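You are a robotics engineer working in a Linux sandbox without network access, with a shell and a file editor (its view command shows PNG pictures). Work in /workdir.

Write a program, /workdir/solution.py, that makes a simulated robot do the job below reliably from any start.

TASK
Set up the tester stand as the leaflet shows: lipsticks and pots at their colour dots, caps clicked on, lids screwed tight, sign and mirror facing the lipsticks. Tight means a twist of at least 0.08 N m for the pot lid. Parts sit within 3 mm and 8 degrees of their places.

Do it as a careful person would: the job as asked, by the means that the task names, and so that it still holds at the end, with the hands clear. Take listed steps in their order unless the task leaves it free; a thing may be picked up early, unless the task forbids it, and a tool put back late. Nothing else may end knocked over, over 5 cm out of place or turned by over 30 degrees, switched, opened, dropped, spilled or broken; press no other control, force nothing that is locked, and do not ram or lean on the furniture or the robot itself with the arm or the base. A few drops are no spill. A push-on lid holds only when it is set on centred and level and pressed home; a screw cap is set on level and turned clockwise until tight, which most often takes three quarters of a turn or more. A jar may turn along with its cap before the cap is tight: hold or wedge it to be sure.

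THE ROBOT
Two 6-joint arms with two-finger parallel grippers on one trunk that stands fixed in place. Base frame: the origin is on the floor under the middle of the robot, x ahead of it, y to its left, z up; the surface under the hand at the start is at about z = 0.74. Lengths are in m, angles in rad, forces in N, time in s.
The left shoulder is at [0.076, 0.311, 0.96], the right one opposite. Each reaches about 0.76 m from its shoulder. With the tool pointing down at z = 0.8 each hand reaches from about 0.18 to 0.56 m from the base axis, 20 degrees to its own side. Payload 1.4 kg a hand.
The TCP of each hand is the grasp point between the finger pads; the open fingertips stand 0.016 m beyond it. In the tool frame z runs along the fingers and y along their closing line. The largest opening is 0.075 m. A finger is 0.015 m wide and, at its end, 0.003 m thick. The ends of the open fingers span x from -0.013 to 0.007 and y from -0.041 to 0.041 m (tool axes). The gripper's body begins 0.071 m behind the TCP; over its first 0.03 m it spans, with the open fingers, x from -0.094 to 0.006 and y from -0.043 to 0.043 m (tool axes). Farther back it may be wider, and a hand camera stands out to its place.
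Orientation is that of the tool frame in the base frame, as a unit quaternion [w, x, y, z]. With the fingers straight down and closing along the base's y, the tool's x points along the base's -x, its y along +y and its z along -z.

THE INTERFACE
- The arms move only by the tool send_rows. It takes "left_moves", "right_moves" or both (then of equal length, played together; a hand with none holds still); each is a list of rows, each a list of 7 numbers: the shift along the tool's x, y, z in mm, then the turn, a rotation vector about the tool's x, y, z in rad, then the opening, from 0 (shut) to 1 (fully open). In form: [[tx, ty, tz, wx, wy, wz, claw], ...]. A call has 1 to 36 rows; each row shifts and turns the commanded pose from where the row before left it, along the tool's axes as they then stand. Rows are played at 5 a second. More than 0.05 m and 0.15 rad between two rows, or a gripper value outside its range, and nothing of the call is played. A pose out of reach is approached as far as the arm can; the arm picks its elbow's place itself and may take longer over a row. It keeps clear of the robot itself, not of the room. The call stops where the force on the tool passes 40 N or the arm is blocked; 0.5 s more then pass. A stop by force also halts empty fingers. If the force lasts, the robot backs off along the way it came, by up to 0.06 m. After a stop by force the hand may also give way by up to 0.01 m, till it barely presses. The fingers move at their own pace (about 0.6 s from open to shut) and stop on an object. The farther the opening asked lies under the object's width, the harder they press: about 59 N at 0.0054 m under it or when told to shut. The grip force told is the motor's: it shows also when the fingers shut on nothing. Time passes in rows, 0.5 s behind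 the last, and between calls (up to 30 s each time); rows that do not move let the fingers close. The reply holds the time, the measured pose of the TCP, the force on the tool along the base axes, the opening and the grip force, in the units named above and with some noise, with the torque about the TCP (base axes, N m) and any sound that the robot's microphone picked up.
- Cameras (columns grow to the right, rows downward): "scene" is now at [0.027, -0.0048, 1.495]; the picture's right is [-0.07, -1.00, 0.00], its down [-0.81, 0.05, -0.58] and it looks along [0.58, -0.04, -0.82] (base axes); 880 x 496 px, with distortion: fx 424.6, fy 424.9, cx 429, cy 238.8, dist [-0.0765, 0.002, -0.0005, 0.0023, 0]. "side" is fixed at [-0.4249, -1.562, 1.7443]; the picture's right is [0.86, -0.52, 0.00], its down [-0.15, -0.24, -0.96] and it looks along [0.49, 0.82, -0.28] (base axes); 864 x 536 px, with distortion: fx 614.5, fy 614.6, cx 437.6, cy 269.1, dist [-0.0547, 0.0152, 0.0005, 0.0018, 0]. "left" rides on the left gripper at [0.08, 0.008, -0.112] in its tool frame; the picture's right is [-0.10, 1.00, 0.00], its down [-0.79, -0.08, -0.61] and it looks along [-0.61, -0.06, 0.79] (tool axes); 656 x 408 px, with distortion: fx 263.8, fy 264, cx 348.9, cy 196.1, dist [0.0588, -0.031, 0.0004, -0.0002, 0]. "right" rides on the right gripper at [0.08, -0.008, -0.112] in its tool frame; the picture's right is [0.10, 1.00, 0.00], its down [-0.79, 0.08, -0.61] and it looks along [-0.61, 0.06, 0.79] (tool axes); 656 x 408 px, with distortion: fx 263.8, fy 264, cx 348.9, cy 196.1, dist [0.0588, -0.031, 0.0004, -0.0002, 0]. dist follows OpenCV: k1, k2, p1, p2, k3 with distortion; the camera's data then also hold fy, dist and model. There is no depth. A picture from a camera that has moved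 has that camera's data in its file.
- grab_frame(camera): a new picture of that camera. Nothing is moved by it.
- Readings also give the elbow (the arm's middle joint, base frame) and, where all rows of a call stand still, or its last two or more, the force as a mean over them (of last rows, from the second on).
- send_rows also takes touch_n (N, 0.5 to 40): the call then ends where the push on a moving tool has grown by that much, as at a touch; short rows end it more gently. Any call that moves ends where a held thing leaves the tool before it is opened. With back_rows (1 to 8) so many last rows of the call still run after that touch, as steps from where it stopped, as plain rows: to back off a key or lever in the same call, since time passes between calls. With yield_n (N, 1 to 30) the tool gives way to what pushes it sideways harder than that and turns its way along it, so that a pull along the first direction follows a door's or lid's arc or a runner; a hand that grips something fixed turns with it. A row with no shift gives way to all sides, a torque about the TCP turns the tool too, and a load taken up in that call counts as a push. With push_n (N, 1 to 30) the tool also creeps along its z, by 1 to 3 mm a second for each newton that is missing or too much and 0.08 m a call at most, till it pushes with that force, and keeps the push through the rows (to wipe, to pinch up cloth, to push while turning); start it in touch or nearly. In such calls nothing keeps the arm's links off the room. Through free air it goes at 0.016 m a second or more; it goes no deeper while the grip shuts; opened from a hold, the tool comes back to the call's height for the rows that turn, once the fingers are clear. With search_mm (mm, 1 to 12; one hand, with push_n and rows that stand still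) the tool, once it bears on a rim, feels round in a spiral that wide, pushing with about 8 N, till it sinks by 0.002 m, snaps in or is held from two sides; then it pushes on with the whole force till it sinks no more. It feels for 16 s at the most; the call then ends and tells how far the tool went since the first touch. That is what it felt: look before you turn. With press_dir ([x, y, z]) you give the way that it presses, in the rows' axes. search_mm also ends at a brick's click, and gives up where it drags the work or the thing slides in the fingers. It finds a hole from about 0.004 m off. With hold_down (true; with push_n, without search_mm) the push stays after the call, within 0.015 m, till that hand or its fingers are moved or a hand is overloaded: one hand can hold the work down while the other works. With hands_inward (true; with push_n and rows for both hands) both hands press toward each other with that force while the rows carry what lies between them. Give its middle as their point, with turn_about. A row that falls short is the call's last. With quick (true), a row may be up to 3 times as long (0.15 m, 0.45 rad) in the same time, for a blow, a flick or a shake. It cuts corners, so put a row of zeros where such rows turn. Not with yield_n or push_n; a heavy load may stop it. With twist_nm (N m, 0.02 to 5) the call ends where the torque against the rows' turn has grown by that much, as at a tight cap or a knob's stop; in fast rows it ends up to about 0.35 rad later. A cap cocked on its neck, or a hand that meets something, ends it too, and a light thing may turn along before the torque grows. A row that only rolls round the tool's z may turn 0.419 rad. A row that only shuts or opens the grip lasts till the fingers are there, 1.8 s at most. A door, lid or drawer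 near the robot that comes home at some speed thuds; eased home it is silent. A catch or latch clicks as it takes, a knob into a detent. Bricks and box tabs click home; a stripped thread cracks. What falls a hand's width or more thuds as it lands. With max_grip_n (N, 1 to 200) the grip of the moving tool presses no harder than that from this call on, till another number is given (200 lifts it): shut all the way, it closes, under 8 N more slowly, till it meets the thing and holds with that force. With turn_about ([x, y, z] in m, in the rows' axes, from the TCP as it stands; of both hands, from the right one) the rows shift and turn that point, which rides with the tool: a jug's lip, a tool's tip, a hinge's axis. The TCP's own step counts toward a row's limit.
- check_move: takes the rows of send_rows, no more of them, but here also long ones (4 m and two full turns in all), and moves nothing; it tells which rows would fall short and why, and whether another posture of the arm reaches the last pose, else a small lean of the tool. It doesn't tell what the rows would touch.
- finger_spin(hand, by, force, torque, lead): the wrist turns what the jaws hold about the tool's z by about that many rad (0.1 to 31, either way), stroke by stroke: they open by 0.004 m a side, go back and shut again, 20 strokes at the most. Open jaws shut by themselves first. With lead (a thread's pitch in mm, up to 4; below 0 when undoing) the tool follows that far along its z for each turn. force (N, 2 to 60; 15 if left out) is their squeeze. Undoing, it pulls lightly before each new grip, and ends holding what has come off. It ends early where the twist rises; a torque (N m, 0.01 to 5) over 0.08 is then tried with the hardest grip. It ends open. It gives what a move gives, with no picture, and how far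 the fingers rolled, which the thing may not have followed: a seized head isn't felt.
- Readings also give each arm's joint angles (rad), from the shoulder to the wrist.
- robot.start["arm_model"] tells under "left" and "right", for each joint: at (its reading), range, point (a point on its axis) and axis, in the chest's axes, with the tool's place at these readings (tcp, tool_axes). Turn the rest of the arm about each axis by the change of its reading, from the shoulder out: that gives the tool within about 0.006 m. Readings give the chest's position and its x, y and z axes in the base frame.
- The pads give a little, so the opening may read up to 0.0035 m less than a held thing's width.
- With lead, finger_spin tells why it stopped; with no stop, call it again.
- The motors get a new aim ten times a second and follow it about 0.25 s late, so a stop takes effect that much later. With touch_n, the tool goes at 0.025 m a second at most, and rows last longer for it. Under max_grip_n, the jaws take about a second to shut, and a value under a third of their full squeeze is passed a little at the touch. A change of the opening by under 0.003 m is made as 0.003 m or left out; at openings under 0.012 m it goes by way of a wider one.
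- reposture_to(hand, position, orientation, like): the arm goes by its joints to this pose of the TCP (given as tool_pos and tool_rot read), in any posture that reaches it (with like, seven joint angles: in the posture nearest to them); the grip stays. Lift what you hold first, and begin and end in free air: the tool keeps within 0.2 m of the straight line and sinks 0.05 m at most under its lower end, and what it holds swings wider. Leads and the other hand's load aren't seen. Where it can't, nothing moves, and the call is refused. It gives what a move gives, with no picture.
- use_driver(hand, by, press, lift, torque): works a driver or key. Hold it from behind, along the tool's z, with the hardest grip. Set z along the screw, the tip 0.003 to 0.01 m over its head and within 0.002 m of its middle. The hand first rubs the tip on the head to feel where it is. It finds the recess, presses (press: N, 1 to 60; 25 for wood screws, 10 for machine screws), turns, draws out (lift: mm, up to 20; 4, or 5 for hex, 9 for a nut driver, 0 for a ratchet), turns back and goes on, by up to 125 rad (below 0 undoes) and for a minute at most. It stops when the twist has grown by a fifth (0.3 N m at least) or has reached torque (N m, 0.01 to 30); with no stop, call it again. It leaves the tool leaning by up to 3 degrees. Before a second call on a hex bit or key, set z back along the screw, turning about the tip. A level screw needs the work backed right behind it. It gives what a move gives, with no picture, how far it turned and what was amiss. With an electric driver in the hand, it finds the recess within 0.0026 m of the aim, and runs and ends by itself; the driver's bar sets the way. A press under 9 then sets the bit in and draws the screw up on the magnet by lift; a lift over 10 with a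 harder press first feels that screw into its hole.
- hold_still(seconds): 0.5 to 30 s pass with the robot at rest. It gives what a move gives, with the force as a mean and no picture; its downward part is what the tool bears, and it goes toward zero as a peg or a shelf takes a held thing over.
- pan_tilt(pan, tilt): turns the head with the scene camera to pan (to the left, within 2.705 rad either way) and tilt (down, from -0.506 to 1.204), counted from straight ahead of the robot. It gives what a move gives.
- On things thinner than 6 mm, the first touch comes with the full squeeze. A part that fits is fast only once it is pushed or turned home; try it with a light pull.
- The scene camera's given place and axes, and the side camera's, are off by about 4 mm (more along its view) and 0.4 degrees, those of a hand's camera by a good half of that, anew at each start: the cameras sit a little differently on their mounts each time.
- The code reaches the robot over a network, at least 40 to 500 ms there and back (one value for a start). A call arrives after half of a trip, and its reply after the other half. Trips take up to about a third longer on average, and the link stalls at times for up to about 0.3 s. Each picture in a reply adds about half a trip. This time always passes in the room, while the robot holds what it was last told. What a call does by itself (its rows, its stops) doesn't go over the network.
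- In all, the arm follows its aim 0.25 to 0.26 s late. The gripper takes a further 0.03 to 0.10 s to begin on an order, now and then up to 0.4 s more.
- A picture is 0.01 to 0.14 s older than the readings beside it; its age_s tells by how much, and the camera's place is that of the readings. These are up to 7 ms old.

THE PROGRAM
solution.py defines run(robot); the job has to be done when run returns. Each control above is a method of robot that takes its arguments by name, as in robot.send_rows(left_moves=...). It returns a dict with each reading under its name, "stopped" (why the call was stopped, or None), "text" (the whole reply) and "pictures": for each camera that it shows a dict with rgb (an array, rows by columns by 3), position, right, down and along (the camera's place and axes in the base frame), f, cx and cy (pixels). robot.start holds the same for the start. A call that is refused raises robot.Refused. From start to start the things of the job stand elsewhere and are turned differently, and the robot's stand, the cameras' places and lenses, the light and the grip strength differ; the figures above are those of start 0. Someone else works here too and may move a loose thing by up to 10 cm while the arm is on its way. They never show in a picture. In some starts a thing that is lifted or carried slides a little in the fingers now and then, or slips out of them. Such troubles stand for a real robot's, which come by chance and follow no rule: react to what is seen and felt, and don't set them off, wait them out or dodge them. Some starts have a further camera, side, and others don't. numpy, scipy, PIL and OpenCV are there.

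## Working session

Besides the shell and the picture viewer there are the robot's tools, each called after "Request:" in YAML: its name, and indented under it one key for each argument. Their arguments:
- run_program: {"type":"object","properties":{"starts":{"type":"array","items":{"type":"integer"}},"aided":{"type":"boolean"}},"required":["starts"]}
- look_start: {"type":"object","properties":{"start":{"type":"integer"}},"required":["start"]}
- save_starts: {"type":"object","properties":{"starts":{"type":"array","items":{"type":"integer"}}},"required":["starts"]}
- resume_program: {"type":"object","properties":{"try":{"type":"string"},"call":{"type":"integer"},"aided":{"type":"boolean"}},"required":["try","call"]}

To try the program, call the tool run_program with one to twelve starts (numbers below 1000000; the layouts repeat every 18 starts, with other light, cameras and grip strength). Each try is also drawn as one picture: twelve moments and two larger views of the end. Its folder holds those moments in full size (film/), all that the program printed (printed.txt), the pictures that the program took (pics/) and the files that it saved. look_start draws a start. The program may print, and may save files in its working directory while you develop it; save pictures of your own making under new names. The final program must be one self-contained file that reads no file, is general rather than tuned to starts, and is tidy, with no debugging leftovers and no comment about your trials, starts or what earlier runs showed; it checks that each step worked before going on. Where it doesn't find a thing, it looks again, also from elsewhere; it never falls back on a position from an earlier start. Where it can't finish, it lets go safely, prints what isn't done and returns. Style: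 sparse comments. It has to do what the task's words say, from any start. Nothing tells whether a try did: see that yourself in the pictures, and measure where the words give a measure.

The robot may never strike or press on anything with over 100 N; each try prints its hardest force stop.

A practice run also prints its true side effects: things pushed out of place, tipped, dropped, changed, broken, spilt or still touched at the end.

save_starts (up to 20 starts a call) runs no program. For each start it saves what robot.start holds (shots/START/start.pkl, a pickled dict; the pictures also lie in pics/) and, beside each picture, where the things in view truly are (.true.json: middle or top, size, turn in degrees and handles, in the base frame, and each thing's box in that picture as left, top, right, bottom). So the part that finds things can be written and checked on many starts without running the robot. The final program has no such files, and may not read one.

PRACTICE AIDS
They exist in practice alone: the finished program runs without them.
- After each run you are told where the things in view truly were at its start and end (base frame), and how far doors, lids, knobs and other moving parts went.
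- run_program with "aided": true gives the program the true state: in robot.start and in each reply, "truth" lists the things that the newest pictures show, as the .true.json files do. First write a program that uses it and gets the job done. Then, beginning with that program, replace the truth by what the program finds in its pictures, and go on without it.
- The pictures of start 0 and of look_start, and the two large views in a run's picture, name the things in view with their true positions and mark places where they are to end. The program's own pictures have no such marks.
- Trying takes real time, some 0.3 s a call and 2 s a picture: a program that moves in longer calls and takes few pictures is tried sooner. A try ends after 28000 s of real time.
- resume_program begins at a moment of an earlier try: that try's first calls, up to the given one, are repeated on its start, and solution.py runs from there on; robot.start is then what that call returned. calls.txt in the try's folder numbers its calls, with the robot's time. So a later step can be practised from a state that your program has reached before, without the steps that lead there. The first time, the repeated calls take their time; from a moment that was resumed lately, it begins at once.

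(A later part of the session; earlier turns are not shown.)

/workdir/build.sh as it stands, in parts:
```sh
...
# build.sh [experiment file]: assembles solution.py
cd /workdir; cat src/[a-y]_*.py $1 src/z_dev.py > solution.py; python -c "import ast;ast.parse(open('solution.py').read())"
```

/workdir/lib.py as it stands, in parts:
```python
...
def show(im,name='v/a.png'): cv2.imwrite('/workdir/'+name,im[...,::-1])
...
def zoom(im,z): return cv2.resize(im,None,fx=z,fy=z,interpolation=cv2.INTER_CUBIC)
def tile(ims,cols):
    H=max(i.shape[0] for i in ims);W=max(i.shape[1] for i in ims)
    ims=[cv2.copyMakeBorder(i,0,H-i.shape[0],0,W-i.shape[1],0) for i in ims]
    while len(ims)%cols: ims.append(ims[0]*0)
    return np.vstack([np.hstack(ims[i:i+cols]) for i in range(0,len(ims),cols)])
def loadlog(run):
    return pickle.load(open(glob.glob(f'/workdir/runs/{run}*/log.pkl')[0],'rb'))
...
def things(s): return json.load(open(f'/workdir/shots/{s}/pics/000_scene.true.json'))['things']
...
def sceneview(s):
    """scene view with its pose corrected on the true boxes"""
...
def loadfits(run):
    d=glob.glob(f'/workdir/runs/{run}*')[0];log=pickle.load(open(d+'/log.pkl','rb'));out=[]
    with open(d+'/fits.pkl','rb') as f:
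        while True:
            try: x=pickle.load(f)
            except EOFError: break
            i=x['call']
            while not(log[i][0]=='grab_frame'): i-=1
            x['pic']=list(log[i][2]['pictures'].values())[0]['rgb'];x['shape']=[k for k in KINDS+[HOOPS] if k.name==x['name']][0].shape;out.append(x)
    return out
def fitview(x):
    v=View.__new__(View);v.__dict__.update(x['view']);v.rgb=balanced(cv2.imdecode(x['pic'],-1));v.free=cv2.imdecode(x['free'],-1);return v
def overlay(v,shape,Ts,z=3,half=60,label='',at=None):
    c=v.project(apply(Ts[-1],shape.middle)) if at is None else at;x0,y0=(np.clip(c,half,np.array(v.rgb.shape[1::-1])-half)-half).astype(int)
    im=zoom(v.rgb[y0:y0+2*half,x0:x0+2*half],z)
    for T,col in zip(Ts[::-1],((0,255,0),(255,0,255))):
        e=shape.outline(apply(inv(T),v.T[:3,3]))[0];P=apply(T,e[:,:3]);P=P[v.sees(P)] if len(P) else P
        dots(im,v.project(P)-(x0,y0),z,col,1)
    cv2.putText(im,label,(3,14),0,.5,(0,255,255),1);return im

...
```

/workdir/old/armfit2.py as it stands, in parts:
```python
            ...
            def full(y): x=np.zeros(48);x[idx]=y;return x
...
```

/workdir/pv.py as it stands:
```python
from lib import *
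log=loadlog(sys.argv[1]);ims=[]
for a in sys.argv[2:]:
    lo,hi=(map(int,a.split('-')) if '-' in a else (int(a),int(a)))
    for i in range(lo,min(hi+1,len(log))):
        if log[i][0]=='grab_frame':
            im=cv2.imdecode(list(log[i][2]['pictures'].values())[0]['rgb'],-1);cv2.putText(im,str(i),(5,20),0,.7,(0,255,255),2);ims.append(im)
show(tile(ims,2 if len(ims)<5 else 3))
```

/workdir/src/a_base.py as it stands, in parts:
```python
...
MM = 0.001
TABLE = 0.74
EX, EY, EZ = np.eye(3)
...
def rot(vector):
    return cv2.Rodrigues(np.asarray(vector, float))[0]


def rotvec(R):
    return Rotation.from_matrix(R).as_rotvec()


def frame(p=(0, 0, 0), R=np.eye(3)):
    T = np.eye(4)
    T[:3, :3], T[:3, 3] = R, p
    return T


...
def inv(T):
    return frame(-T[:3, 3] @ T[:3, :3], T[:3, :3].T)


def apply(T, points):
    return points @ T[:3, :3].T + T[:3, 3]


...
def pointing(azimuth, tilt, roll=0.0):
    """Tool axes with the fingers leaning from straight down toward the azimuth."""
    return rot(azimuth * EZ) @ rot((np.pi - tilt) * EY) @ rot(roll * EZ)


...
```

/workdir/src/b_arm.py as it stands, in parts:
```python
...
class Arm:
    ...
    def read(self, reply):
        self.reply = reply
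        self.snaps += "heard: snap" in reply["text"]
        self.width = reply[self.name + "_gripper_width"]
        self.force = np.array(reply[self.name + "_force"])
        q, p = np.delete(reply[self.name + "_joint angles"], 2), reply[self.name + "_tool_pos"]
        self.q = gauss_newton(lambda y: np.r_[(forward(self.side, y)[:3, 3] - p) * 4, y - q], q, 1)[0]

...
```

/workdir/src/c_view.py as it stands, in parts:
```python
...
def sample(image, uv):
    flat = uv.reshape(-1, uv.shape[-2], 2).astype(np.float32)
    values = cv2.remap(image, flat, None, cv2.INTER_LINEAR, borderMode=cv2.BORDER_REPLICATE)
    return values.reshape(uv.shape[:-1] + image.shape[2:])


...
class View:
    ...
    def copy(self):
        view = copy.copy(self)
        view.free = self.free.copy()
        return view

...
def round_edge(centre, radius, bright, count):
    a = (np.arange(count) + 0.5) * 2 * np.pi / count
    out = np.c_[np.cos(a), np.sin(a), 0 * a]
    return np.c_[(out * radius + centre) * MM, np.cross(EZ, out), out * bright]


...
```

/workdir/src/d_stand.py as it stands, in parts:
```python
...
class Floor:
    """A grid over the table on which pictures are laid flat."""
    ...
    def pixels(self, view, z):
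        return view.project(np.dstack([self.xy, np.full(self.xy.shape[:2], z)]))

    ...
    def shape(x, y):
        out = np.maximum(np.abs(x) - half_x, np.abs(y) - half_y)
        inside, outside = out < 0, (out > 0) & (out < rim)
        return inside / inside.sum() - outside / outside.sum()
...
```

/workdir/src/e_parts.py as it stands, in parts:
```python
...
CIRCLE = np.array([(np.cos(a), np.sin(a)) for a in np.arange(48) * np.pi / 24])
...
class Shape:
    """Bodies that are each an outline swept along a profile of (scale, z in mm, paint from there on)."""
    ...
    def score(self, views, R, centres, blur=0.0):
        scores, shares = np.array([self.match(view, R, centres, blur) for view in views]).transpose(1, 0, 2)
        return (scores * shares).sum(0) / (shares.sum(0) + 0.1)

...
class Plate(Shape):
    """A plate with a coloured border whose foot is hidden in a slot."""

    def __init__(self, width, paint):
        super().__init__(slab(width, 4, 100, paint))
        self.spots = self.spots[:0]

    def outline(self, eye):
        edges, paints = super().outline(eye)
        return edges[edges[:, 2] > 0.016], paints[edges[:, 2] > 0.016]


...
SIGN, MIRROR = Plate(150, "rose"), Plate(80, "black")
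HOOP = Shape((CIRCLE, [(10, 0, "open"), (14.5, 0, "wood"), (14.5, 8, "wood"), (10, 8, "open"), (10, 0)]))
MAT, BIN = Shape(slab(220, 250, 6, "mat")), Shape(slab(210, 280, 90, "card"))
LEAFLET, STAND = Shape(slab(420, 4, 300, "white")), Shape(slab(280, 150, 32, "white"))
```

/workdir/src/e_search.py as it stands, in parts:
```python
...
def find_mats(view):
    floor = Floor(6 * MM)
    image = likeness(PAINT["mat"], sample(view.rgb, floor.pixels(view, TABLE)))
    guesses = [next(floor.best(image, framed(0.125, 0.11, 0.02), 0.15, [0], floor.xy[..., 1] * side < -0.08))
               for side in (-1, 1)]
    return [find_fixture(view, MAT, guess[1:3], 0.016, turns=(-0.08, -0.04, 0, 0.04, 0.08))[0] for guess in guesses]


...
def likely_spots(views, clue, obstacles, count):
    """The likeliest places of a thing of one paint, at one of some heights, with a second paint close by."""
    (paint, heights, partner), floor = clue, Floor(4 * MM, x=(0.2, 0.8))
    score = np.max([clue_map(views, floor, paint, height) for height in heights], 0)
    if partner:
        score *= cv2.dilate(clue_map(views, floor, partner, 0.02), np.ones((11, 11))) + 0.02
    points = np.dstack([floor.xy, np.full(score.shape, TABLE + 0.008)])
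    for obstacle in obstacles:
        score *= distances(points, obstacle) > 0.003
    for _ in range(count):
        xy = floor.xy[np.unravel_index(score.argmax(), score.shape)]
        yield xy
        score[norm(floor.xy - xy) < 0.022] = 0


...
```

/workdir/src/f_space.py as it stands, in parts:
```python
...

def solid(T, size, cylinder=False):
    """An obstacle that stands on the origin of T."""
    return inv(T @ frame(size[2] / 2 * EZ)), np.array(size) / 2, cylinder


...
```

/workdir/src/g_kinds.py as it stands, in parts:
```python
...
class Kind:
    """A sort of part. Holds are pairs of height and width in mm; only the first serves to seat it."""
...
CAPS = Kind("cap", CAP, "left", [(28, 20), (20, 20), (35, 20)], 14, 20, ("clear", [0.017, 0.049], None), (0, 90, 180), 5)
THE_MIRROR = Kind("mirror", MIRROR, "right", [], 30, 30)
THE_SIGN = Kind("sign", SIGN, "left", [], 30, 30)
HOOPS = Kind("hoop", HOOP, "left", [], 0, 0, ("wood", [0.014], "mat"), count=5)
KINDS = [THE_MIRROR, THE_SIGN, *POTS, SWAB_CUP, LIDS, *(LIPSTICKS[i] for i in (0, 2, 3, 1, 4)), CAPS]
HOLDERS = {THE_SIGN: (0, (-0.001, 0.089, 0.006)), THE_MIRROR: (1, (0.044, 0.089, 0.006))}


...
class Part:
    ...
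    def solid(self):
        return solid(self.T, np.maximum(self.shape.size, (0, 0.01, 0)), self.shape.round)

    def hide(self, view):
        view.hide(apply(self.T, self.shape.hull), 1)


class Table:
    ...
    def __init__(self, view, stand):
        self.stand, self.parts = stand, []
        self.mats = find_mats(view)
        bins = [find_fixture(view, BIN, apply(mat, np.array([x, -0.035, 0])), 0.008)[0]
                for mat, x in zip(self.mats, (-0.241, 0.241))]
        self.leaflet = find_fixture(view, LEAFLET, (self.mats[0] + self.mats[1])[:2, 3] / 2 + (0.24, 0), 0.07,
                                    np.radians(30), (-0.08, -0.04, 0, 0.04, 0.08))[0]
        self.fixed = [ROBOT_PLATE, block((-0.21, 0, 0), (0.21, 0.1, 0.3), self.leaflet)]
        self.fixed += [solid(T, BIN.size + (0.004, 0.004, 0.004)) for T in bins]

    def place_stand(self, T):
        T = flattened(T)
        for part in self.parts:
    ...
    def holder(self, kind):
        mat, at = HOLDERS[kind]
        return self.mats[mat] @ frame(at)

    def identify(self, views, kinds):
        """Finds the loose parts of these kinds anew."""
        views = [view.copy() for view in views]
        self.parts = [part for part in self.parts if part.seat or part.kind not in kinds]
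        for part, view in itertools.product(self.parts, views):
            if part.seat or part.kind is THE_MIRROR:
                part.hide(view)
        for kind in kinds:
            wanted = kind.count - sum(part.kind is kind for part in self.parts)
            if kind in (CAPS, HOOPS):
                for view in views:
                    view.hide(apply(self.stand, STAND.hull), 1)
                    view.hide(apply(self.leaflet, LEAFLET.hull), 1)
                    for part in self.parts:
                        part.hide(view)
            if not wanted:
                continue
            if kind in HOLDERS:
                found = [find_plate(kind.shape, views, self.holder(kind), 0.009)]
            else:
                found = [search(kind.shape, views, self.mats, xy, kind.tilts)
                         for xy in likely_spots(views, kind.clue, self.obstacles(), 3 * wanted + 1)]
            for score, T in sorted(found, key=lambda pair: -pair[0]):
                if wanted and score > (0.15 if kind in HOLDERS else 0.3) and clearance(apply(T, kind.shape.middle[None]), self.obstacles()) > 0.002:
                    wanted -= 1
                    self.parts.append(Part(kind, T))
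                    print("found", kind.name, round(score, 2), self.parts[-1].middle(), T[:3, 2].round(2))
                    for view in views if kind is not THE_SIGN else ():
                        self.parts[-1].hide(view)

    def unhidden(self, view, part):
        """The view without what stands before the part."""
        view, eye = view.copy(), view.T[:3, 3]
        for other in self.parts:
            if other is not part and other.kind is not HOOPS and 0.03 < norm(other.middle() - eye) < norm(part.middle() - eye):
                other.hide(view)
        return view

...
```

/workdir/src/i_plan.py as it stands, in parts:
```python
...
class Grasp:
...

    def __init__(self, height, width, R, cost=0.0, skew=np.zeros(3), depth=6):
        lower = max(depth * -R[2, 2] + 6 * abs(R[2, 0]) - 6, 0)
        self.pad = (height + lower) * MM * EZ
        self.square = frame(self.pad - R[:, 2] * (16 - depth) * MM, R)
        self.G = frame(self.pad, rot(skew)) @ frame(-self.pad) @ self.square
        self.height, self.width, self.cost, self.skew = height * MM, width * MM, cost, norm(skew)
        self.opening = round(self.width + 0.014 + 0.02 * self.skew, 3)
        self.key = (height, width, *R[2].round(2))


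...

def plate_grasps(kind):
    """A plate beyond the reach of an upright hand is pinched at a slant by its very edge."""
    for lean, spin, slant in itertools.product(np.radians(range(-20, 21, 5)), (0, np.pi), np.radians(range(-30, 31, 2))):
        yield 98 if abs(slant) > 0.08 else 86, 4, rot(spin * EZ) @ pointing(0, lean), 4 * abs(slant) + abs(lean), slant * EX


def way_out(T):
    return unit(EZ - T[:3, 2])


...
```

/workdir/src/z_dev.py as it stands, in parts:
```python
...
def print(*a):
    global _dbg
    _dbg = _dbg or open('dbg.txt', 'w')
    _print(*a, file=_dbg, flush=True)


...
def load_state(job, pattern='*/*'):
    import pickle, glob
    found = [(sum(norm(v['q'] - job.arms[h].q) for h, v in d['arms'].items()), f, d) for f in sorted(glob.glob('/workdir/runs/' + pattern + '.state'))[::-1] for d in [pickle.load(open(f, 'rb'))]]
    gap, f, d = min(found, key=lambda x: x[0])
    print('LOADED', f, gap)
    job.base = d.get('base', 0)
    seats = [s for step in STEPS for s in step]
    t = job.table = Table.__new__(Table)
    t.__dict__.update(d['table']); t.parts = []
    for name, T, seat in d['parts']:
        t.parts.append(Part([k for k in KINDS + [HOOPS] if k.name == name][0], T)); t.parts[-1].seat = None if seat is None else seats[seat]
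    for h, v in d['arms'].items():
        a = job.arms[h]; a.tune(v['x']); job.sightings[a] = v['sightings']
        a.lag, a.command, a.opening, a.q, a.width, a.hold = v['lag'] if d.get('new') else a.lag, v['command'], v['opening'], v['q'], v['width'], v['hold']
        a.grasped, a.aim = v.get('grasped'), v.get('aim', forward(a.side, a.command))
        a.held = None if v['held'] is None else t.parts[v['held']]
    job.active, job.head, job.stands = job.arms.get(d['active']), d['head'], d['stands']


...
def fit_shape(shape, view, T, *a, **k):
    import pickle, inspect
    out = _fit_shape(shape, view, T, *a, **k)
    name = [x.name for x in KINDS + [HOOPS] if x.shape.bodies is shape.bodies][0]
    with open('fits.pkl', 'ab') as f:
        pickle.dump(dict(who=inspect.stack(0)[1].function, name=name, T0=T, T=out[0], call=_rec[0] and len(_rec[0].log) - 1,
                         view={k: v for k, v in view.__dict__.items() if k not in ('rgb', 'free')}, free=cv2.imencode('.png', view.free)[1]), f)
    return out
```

Request:
resume_program:
  try: "025_start6"
  call: 289

```text
start 6: the program ran to its end; ended at 499 s after 25 calls; force stops 0; side effects: tester mirror is still touched; picture: runs/035_start6/film.png
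truly, at the start (base frame, m): tester stand middle [0.526, -0.065, 0.76], turned 165.0 degrees; tester lipstick middle [0.53, 0.165, 0.78], turned -90.0 degrees; tester lipstick middle [0.3, 0.301, 0.774], turned -157.0 degrees; tester lipstick middle [0.489, 0.083, 0.78], turned -69.0 degrees; tester lipstick middle [0.537, 0.248, 0.78], turned -138.0 degrees; tester lipstick middle [0.449, 0.229, 0.78], turned 110.0 degrees; cream pot middle [0.475, -0.44, 0.764], turned -90.0 degrees; cream pot middle [0.485, -0.265, 0.764], turned 15.0 degrees; cream pot middle [0.479, -0.333, 0.764], turned 154.0 degrees; swab cup middle [0.629, -0.266, 0.78], turned 87.0 degrees; tester sign middle [0.655, 0.19, 0.796], turned -90.0 degrees; tester mirror middle [0.655, -0.415, 0.796], turned -90.0 degrees; lipstick cap middle [0.572, 0.294, 0.756], turned -79.0 degrees; lipstick cap middle [0.607, 0.224, 0.756], turned -103.0 degrees; lipstick cap middle [0.569, 0.154, 0.756], turned 124.0 degrees; lipstick cap middle [0.613, 0.103, 0.756], turned 96.0 degrees
truly, at the end (base frame, m): tester stand middle [0.336, -0.06, 0.76], turned -92.0 degrees; tester lipstick middle [0.292, 0.042, 0.784], turned -123.0 degrees; tester lipstick middle [0.289, -0.008, 0.784], turned 171.0 degrees; tester lipstick middle [0.288, -0.058, 0.784], turned -101.0 degrees; tester lipstick middle [0.286, -0.108, 0.784], turned 169.0 degrees; tester lipstick middle [0.284, -0.158, 0.784], turned -42.0 degrees; cream pot middle [0.347, 0.038, 0.778], turned -2.0 degrees; cream pot middle [0.345, -0.026, 0.778], turned -3.0 degrees; cream pot middle [0.343, -0.091, 0.778], turned 178.0 degrees; swab cup middle [0.34, -0.159, 0.794], turned 114.0 degrees; tester sign middle [0.655, 0.19, 0.796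], turned -90.0 degrees; tester mirror middle [0.397, -0.147, 0.853], turned -92.0 degrees; lipstick cap middle [0.576, 0.293, 0.755], turned -11.0 degrees; lipstick cap middle [0.61, 0.223, 0.756], turned -13.0 degrees; lipstick cap middle [0.571, 0.155, 0.756], turned 34.0 degrees; lipstick cap middle [0.617, 0.103, 0.756], turned 4.0 degrees
```

```bash
cd /workdir; cat runs/035_start6/dbg.txt | cut -c1-200 | head -120; python pv.py 035 0-24
```

```text
LOADED /workdir/runs/025_start6/sticks.state 0.031376260159891284
mirror [[ 0.0699  0.9976  0.      0.6623]
 [-0.9976  0.0699  0.     -0.4073]
 [ 0.      0.      1.      0.746 ]
 [ 0.      0.      0.      1.    ]] 2.681358878556208 [[ 1.     -0.     -0.      0.    ]
 [-0.     -0.9272  0.3746 -0.0037]
 [-0.     -0.3746 -0.9272  0.1073]
 [ 0.      0.      0.      1.    ]] 0.3839724354387525 [[-0.0366  0.9993  0.      0.4028]
 [-0.9993 -0.0366  0.     -0.1415]
 [ 0.      0.      1.      0.76  ]
 [ 0.      0.      0.      1.    ]]
True [[ 0.03    0.9996  0.      0.6663]
 [-0.9996  0.03    0.     -0.4083]
 [ 0.      0.      1.      0.746 ]
 [ 0.      0.      0.      1.    ]]
2.7938881108811167 [[ 1.     -0.     -0.      0.    ]
 [-0.     -0.9135  0.4067 -0.0041]
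 [-0.     -0.4067 -0.9135  0.1071]
 [ 0.      0.      0.      1.    ]] 0.4188790204786391
sharpen 0.26 [-2.6834  0.0129 -0.0537]
miss [-2.7  6.4 19.  -3.2  6.1 16.9]
sharpen 0.28 [ 0.2538 -0.9371 -0.0784]
miss [ 0.5 -4.7 -3.9 18.  -4.4 -4. ]
0.0077 27.3 [ 1.9 -0.5  5.9]
0.0065 7.5 [ 0.2 -0.4 -1.9] [ 0.6494 -0.4083  0.8496]
0.0062 7.2 [ 3.5 -0.9 -3. ] [ 0.6471 -0.4081  0.8508]
0.0059 4.5 [ 1.1 -0.9 -3.4] [ 0.6453 -0.4074  0.852 ]
0.0053 4.2 [ 3.  -0.8 -2.2] [ 0.6435 -0.4074  0.8528]
0.0031 55.1 [-1.9  0.6 -2.4]
STATE mirror call 314 499.1
cpu 3 calls 26
```

View /workdir/v/a.png

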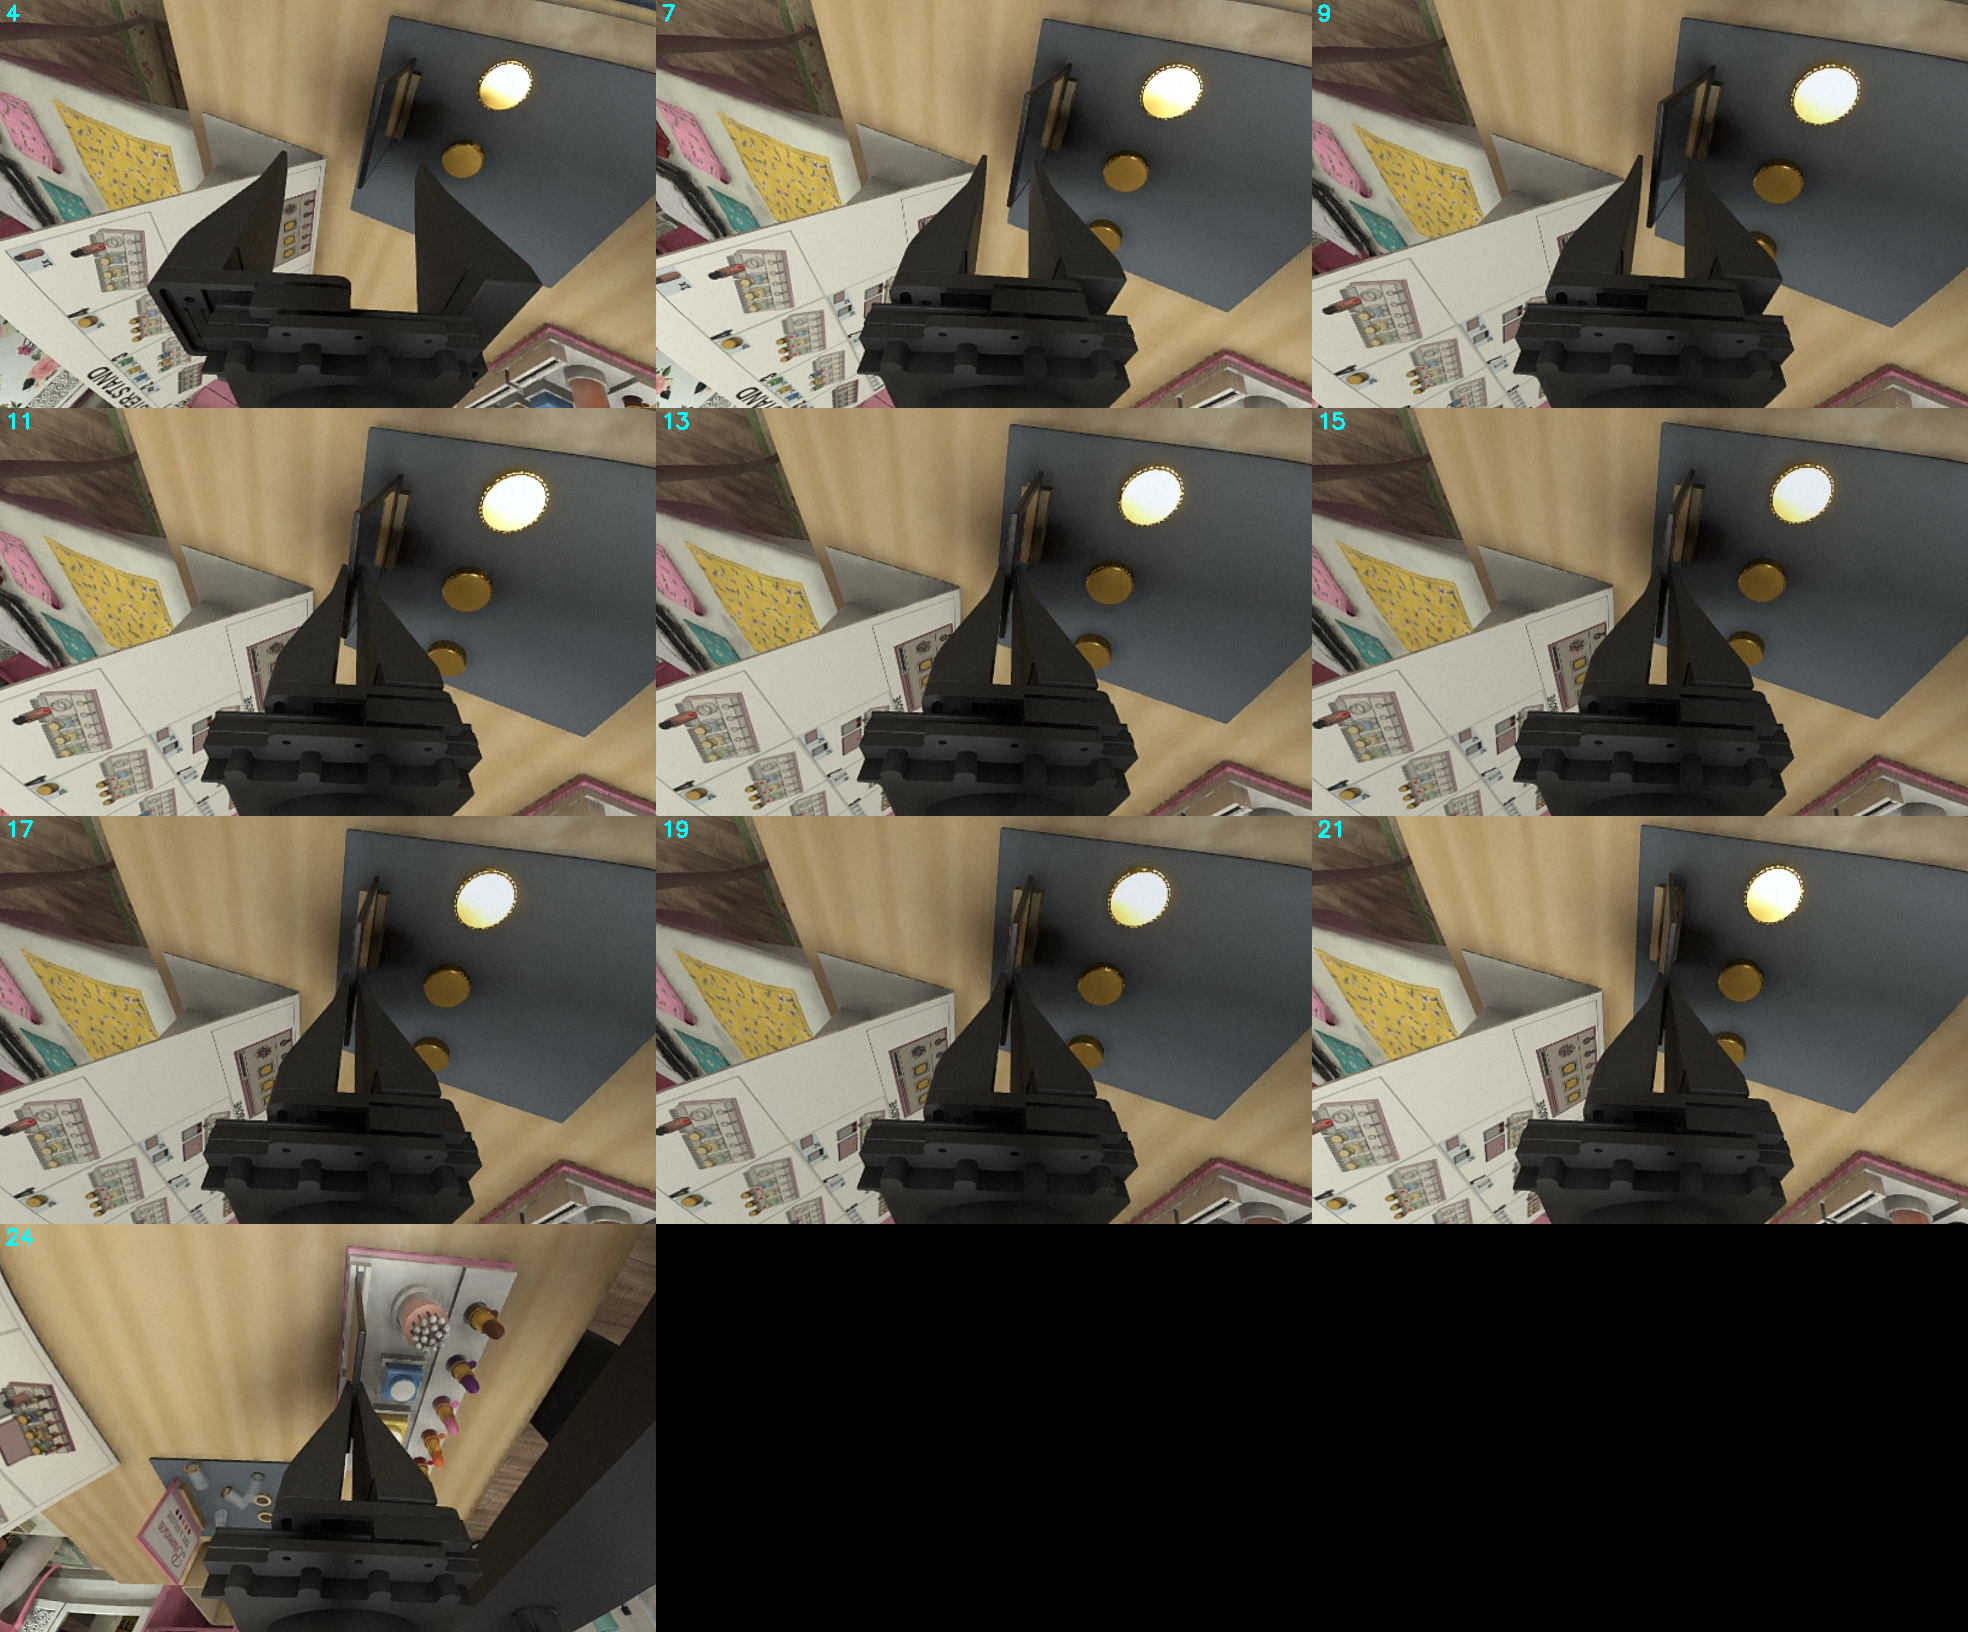

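```bash
cd /workdir; cat > t20.py <<'E'
from lib import *
log=loadlog('035');ims=[]
for i in (9,11,19,21,24):
    im=cv2.imdecode(list(log[i][2]['pictures'].values())[0]['rgb'],-1);ims.append(zoom(im[10:260,310:420],3.2))
im=cv2.imdecode(list(log[25][2]['pictures'].values())[0]['rgb'],-1)
show(tile(ims,5));show(zoom(im[150:420,330:750],2.5),'v/b.png')
E
python t20.py
```

```text
(no output)
```

View /workdir/v/a.png

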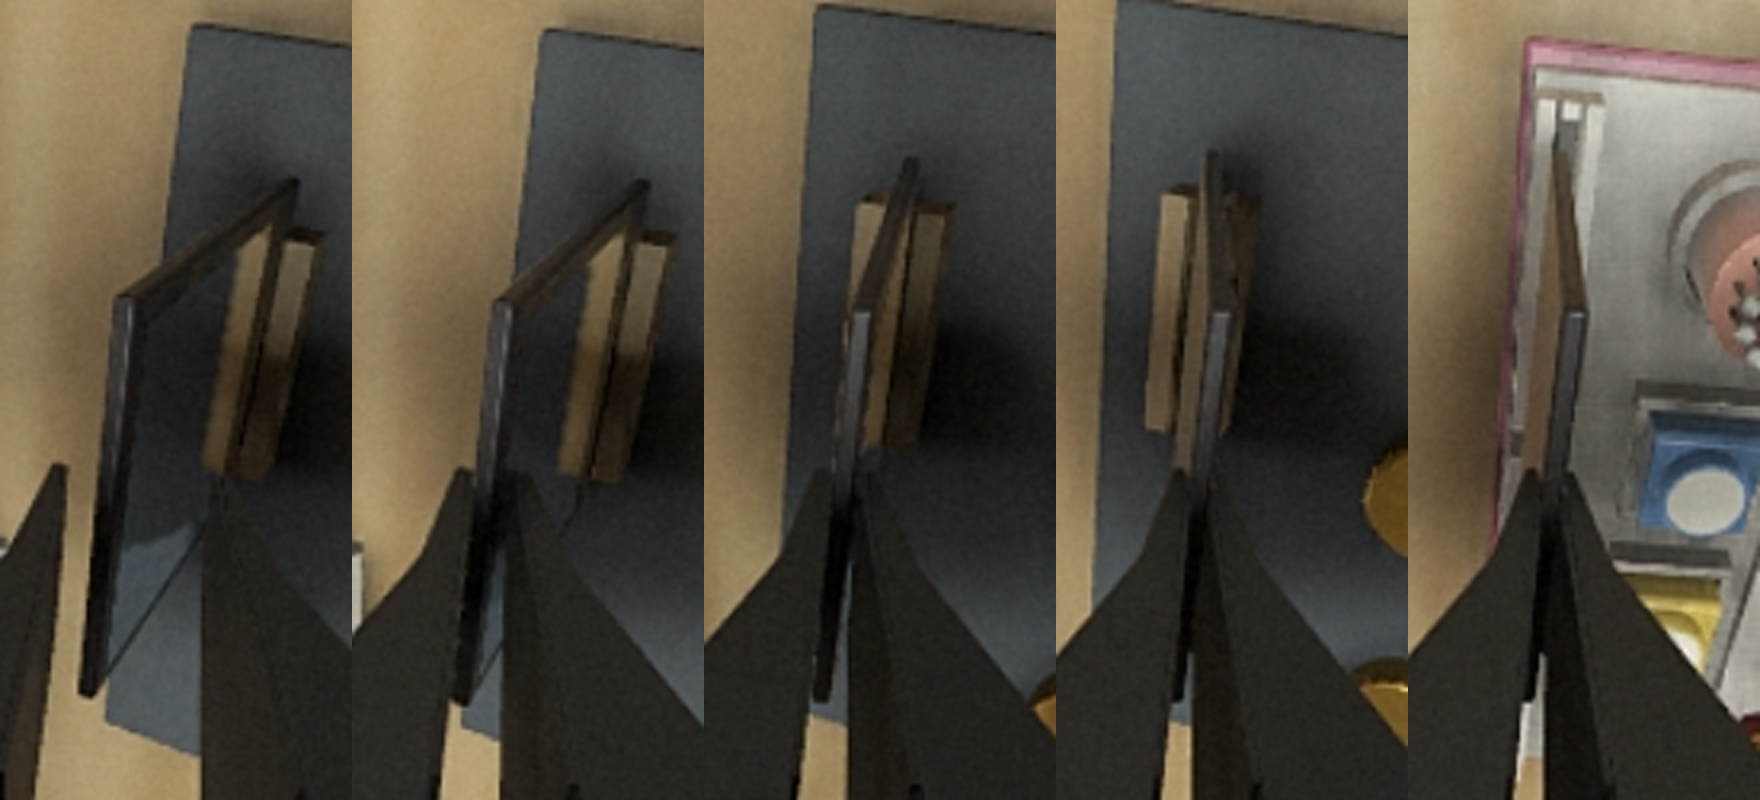

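View /workdir/v/b.png

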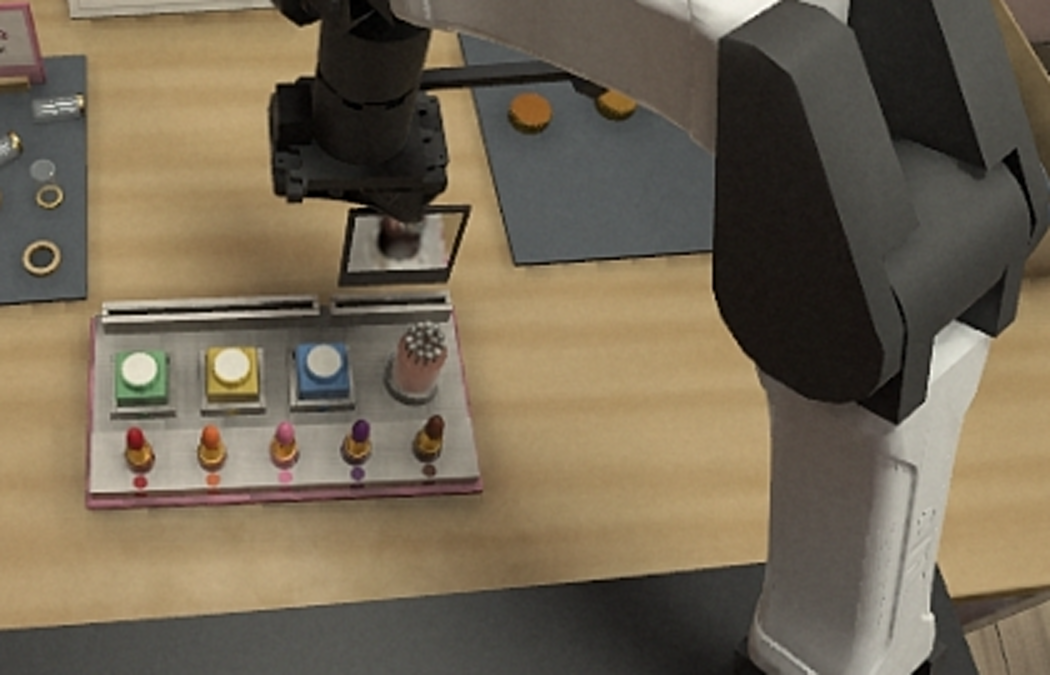

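```bash
cd /workdir; cat > t20.py <<'E'
from lib import *
F=loadfits('035')
ims=[]
for x in F:
    print(x['call'],x['who'],x['T'][:3,3],rotvec(x['T'][:3,:3]), x['view']['T'][:3,3])
    ims.append(overlay(fitview(x),x['shape'],[x['T0'],x['T']],3,110))
show(tile(ims,2))
E
python t20.py
```

```text
7 sharpen [ 0.6636 -0.4083  0.7459] [ 0.0004 -0.0003 -1.5619] [ 0.6216 -0.4916  0.9828]
9 sharpen [ 0.6639 -0.4092  0.7459] [ 0.0003 -0.0003 -1.5571] [ 0.6218 -0.4886  0.9582]
```

View /workdir/v/a.png

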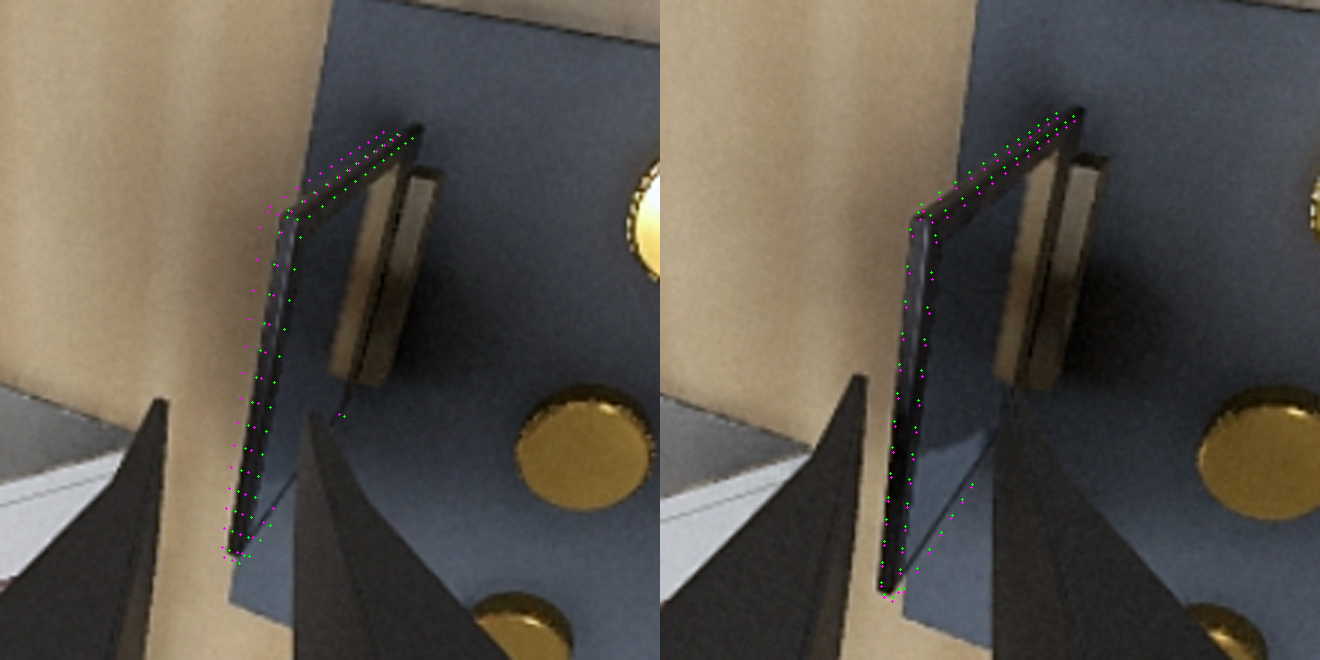

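```bash
cd /workdir; cat > t20.py <<'E'
from lib import *
ims=[]
for s in range(18):
    v=sceneview(s);fl=Floor(0.001,x=(0.42,0.72),y=(0.0,0.36))
    im=sample(v.rgb,fl.pixels(v,TABLE+0.012))[::-1,::-1].copy();cv2.putText(im,str(s),(3,14),0,.5,(0,255,255),1);ims.append(im)
show(tile(ims,5))
E
python t20.py
```

```text
(no output)
```

View /workdir/v/a.png

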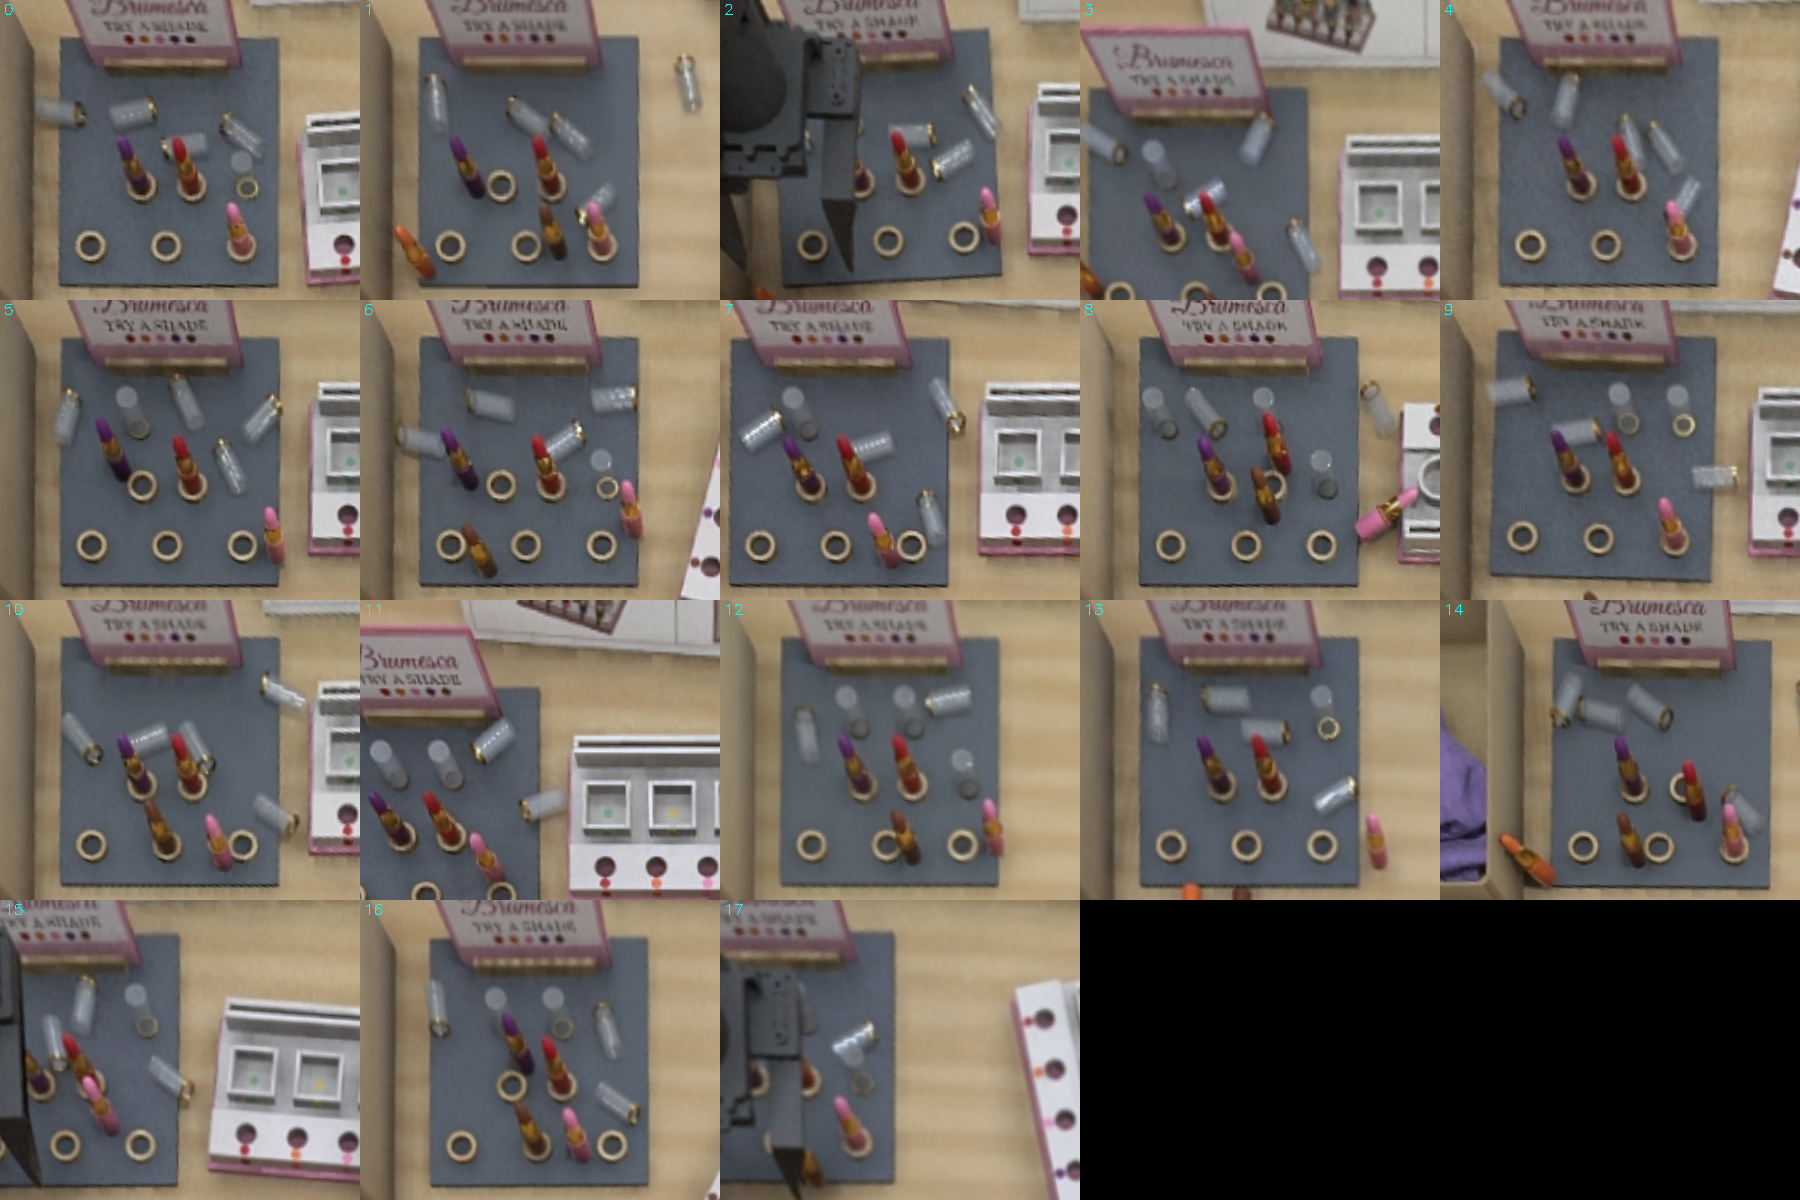

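```bash
cd /workdir; cat > t20.py <<'E'
from lib import *
for s in (0,4,9,10,13,11,3):
    v=sceneview(s);m=find_mats(v)
    print(s,[tuple((apply(inv(m[0]),np.array(t['centre']))[:2]*1e3).round().astype(int).tolist()) for t in things(s) if t['name'] in('tester lipstick','tester sign')],[tuple((apply(inv(m[1]),np.array(t['centre']))[:2]*1e3).round().astype(int).tolist()) for t in things(s) if t['name'] in('tester mirror',)])
E
python t20.py; cat t12.py
```

```text
0 [(28, -37), (-106, -222), (79, -96), (-22, -37), (-9, -198), (2, 88)] [(44, 88)]
4 [(28, -39), (-108, -212), (79, -98), (-22, -39), (1, -230), (2, 86)] [(44, 86)]
9 [(28, -36), (-8, -239), (78, -96), (-22, -36), (10, -182), (3, 89)] [(51, 92)]
10 [(26, -39), (-61, -277), (58, -112), (-24, -39), (2, -99), (0, 86)] [(42, 86)]
13 [(28, -38), (-49, -174), (134, -105), (-22, -38), (0, -176), (2, 87)] [(44, 88)]
11 [(28, -37), (-67, -176), (71, -75), (-22, -37), (26, -274), (3, 88)] [(43, 91)]
3 [(29, -36), (-98, -87), (56, -74), (-21, -36), (32, -127), (5, 89)] [(44, 88)]
from lib import *
import builtins
def table_for(s,quiet=True):
    d=loadsurvey(s);fn=f'v/table{s}.pkl'
    t=Table(d['views'][0],d['stand'])
    if os.path.exists(fn):
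        for name,T in pickle.load(open(fn,'rb')): t.parts.append(Part([k for k in KINDS if k.name==name][0],T))
    else:
        t.identify(d['views'],KINDS);pickle.dump([(p.kind.name,p.T) for p in t.parts],open(fn,'wb'))
    return t
if __name__=='__main__':
  for s in map(int,sys.argv[1:]):
    t=table_for(s);t.place_stand(upright(.335,-.05 if s!=11 else -.01,TABLE,-np.pi/2))
    arms={h:Arm(FakeStart(start(0)),h) for h in('left','right')};out=[];t0=time.time()
    for seats in STEPS:
        seats=list(seats);fails=0
        while seats and fails<len(seats):
            seat=seats[0];arm=arms[seat.kind.hand]
            plans=[(Planner(t,arm,p).plan(seat),p) for p in t.loose(seat.kind)]
            plans=sorted([x for x in plans if x[0]],key=lambda x:x[0][0])
            if not plans and seat.kind is SWAB_CUP and t.loose(THE_MIRROR)[0].T[0,3]>.5:
                t.loose(THE_MIRROR)[0].T=t.stand@STEPS[-1][0].T;out.append('PARK');continue
            if not plans: seats.append(seats.pop(0));fails+=1;continue
            plan,p=plans[0];o=seat.kind.name.split()[0][:4]
            for k in range(5):
                cost,g,goal,final=plan;o+=f"({np.degrees(np.arctan2(-g.square[2,0],-g.square[2,2])):.0f}"+('E' if g.width>.04 else '')+(f"p{np.degrees(g.skew):.0f}" if g.skew else '')+('n' if g.opening-g.width<.01 else '')+f" {cost:.1f})"
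                p.T=goal
                if final: p.T=t.stand@seat.T;p.seat=seat;break
                plan=Planner(t,arm,p).plan(seat)
                if not plan: o+='STUCK';break
            out+=[o]*('(0 0.' not in o[:10]);seats.pop(0);fails=0
        out+=['NO:'+x.kind.name for x in seats]
    print('>',s,round(time.time()-t0),*out,flush=True)
```

```bash
cd /workdir; python - <<'E'
def sub(f,*pairs):
    s=open('src/'+f).read()
    for a,b in zip(pairs[::2],pairs[1::2]):
        assert s.count(a)==1,(f,a,s.count(a))
        s=s.replace(a,b)
    open('src/'+f,'w').write(s)
import inspect
open('ed.py','w').write('''def sub(f,*pairs):
    s=open('/workdir/src/'+f).read()
    for a,b in zip(pairs[::2],pairs[1::2]):
        assert s.count(a)==1,(f,a,s.count(a))
        s=s.replace(a,b)
    open('/workdir/src/'+f,'w').write(s)
def cut(f,a,b,new):
    s=open('/workdir/src/'+f).read()
    i=s.index(a);j=s.index(b,i) if b else len(s)
    open('/workdir/src/'+f,'w').write(s[:i]+new+s[j:])
''')
from ed import *
sub('e_parts.py','''    """A plate with a coloured border whose foot is hidden in a slot."""''','''    """A plate with a coloured border whose lower edge is hidden in a slot."""''',
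'''        return edges[edges[:, 2] > 0.016], paints[edges[:, 2] > 0.016]''','''        keep = (edges[:, 2] > 1 * MM) | (np.abs(edges[:, 4]) > 0.9)
        return edges[keep], paints[keep]''',
'''HOOP = Shape((CIRCLE, [(10, 0, "open"), (14.5, 0, "wood"), (14.5, 8, "wood"), (10, 8, "open"), (10, 0)]))
''','')
sub('e_search.py','''np.full(score.shape, TABLE + 0.008)''','''np.full(score.shape, TABLE + 0.018)''')
sub('g_kinds.py','''HOOPS = Kind("hoop", HOOP, "left", [], 0, 0, ("wood", [0.014], "mat"), count=5)
''','',
'''HOLDERS = {THE_SIGN: (0, (-0.001, 0.089, 0.006)), THE_MIRROR: (1, (0.044, 0.089, 0.006))}
''','''# what is fixed on the mats, in their own frames: the plates' holders and the lipsticks' hoops
HOLDERS = {THE_SIGN: (0, (0, 0.089, 0.006)), THE_MIRROR: (1, (0.044, 0.089, 0.006))}
HOOPS = np.array([(25, -36, 6), (-25, -36, 6), (75, -96, 6), (0, -96, 6), (-75, -96, 6)]) * MM
''',
'''        self.fixed += [solid(T, BIN.size + (0.004, 0.004, 0.004)) for T in bins]
''','''        self.fixed += [solid(T, BIN.size + (0.004, 0.004, 0.004)) for T in bins]
        self.fixed += [solid(self.mats[0] @ frame(at), (0.029, 0.029, 0.008), True) for at in HOOPS]
        self.fixed += [solid(self.holder(kind), (0.8 * kind.shape.size[0], 0.02, 0.012)) for kind in HOLDERS]
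''',
'''            if kind in (CAPS, HOOPS):
                for view in views:
''','''            if kind is CAPS:
                for view in views:
                    for at in HOOPS:
                        view.hide(apply(self.mats[0], round_edge(at / MM + 7 * EZ, 14, 1, 12)[:, :3]), 1)
''',
''' and other.kind is not HOOPS''','')
sub('f_space.py','''def solid(T, size, cylinder=False):''','''def solid(T, size, cylinder=False):''')
sub('z_dev.py','''        t.parts.append(Part([k for k in KINDS + [HOOPS] if k.name == name][0], T));''','''        if name == 'hoop': continue
        t.parts.append(Part([k for k in KINDS if k.name == name][0], T));''','KINDS + [HOOPS] if x','KINDS if x')
sub('i_plan.py','''cost=0.0, skew=np.zeros(3), depth=6):''','''cost=0.0, skew=np.zeros(3), depth=6, aside=0.0):''',
'''        self.pad = (height + lower) * MM * EZ
''','''        self.pad = (height + lower) * MM * EZ + aside * EX
''')
cut('i_plan.py','def plate_grasps','def way_out','''def plate_grasps(kind):
    """A plate is pinched near enough to one end for the camera to see it; at a slant if an upright hand falls short."""
    for lean, spin, slant in itertools.product(np.radians(range(-10, 11, 5)), (0, np.pi), np.radians(range(-32, 33, 2))):
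        aside = -np.cos(spin) * max(kind.shape.size[0] / 2 - 0.055, 0)
        yield 87, 4, rot(spin * EZ) @ pointing(0, lean), 4 * abs(slant) + 2 * abs(lean), slant * EX, 6, aside


''')
E
sed -i 's/KINDS+\[HOOPS\]/KINDS/' lib.py; grep -n '"wood"' src/*.py
```

```text
src/e_parts.py:9:    "white": [(215, 218, 220)], "mat": [(80, 87, 94)], "wood": [(175, 155, 124)], "card": [(112, 98, 72)],
```

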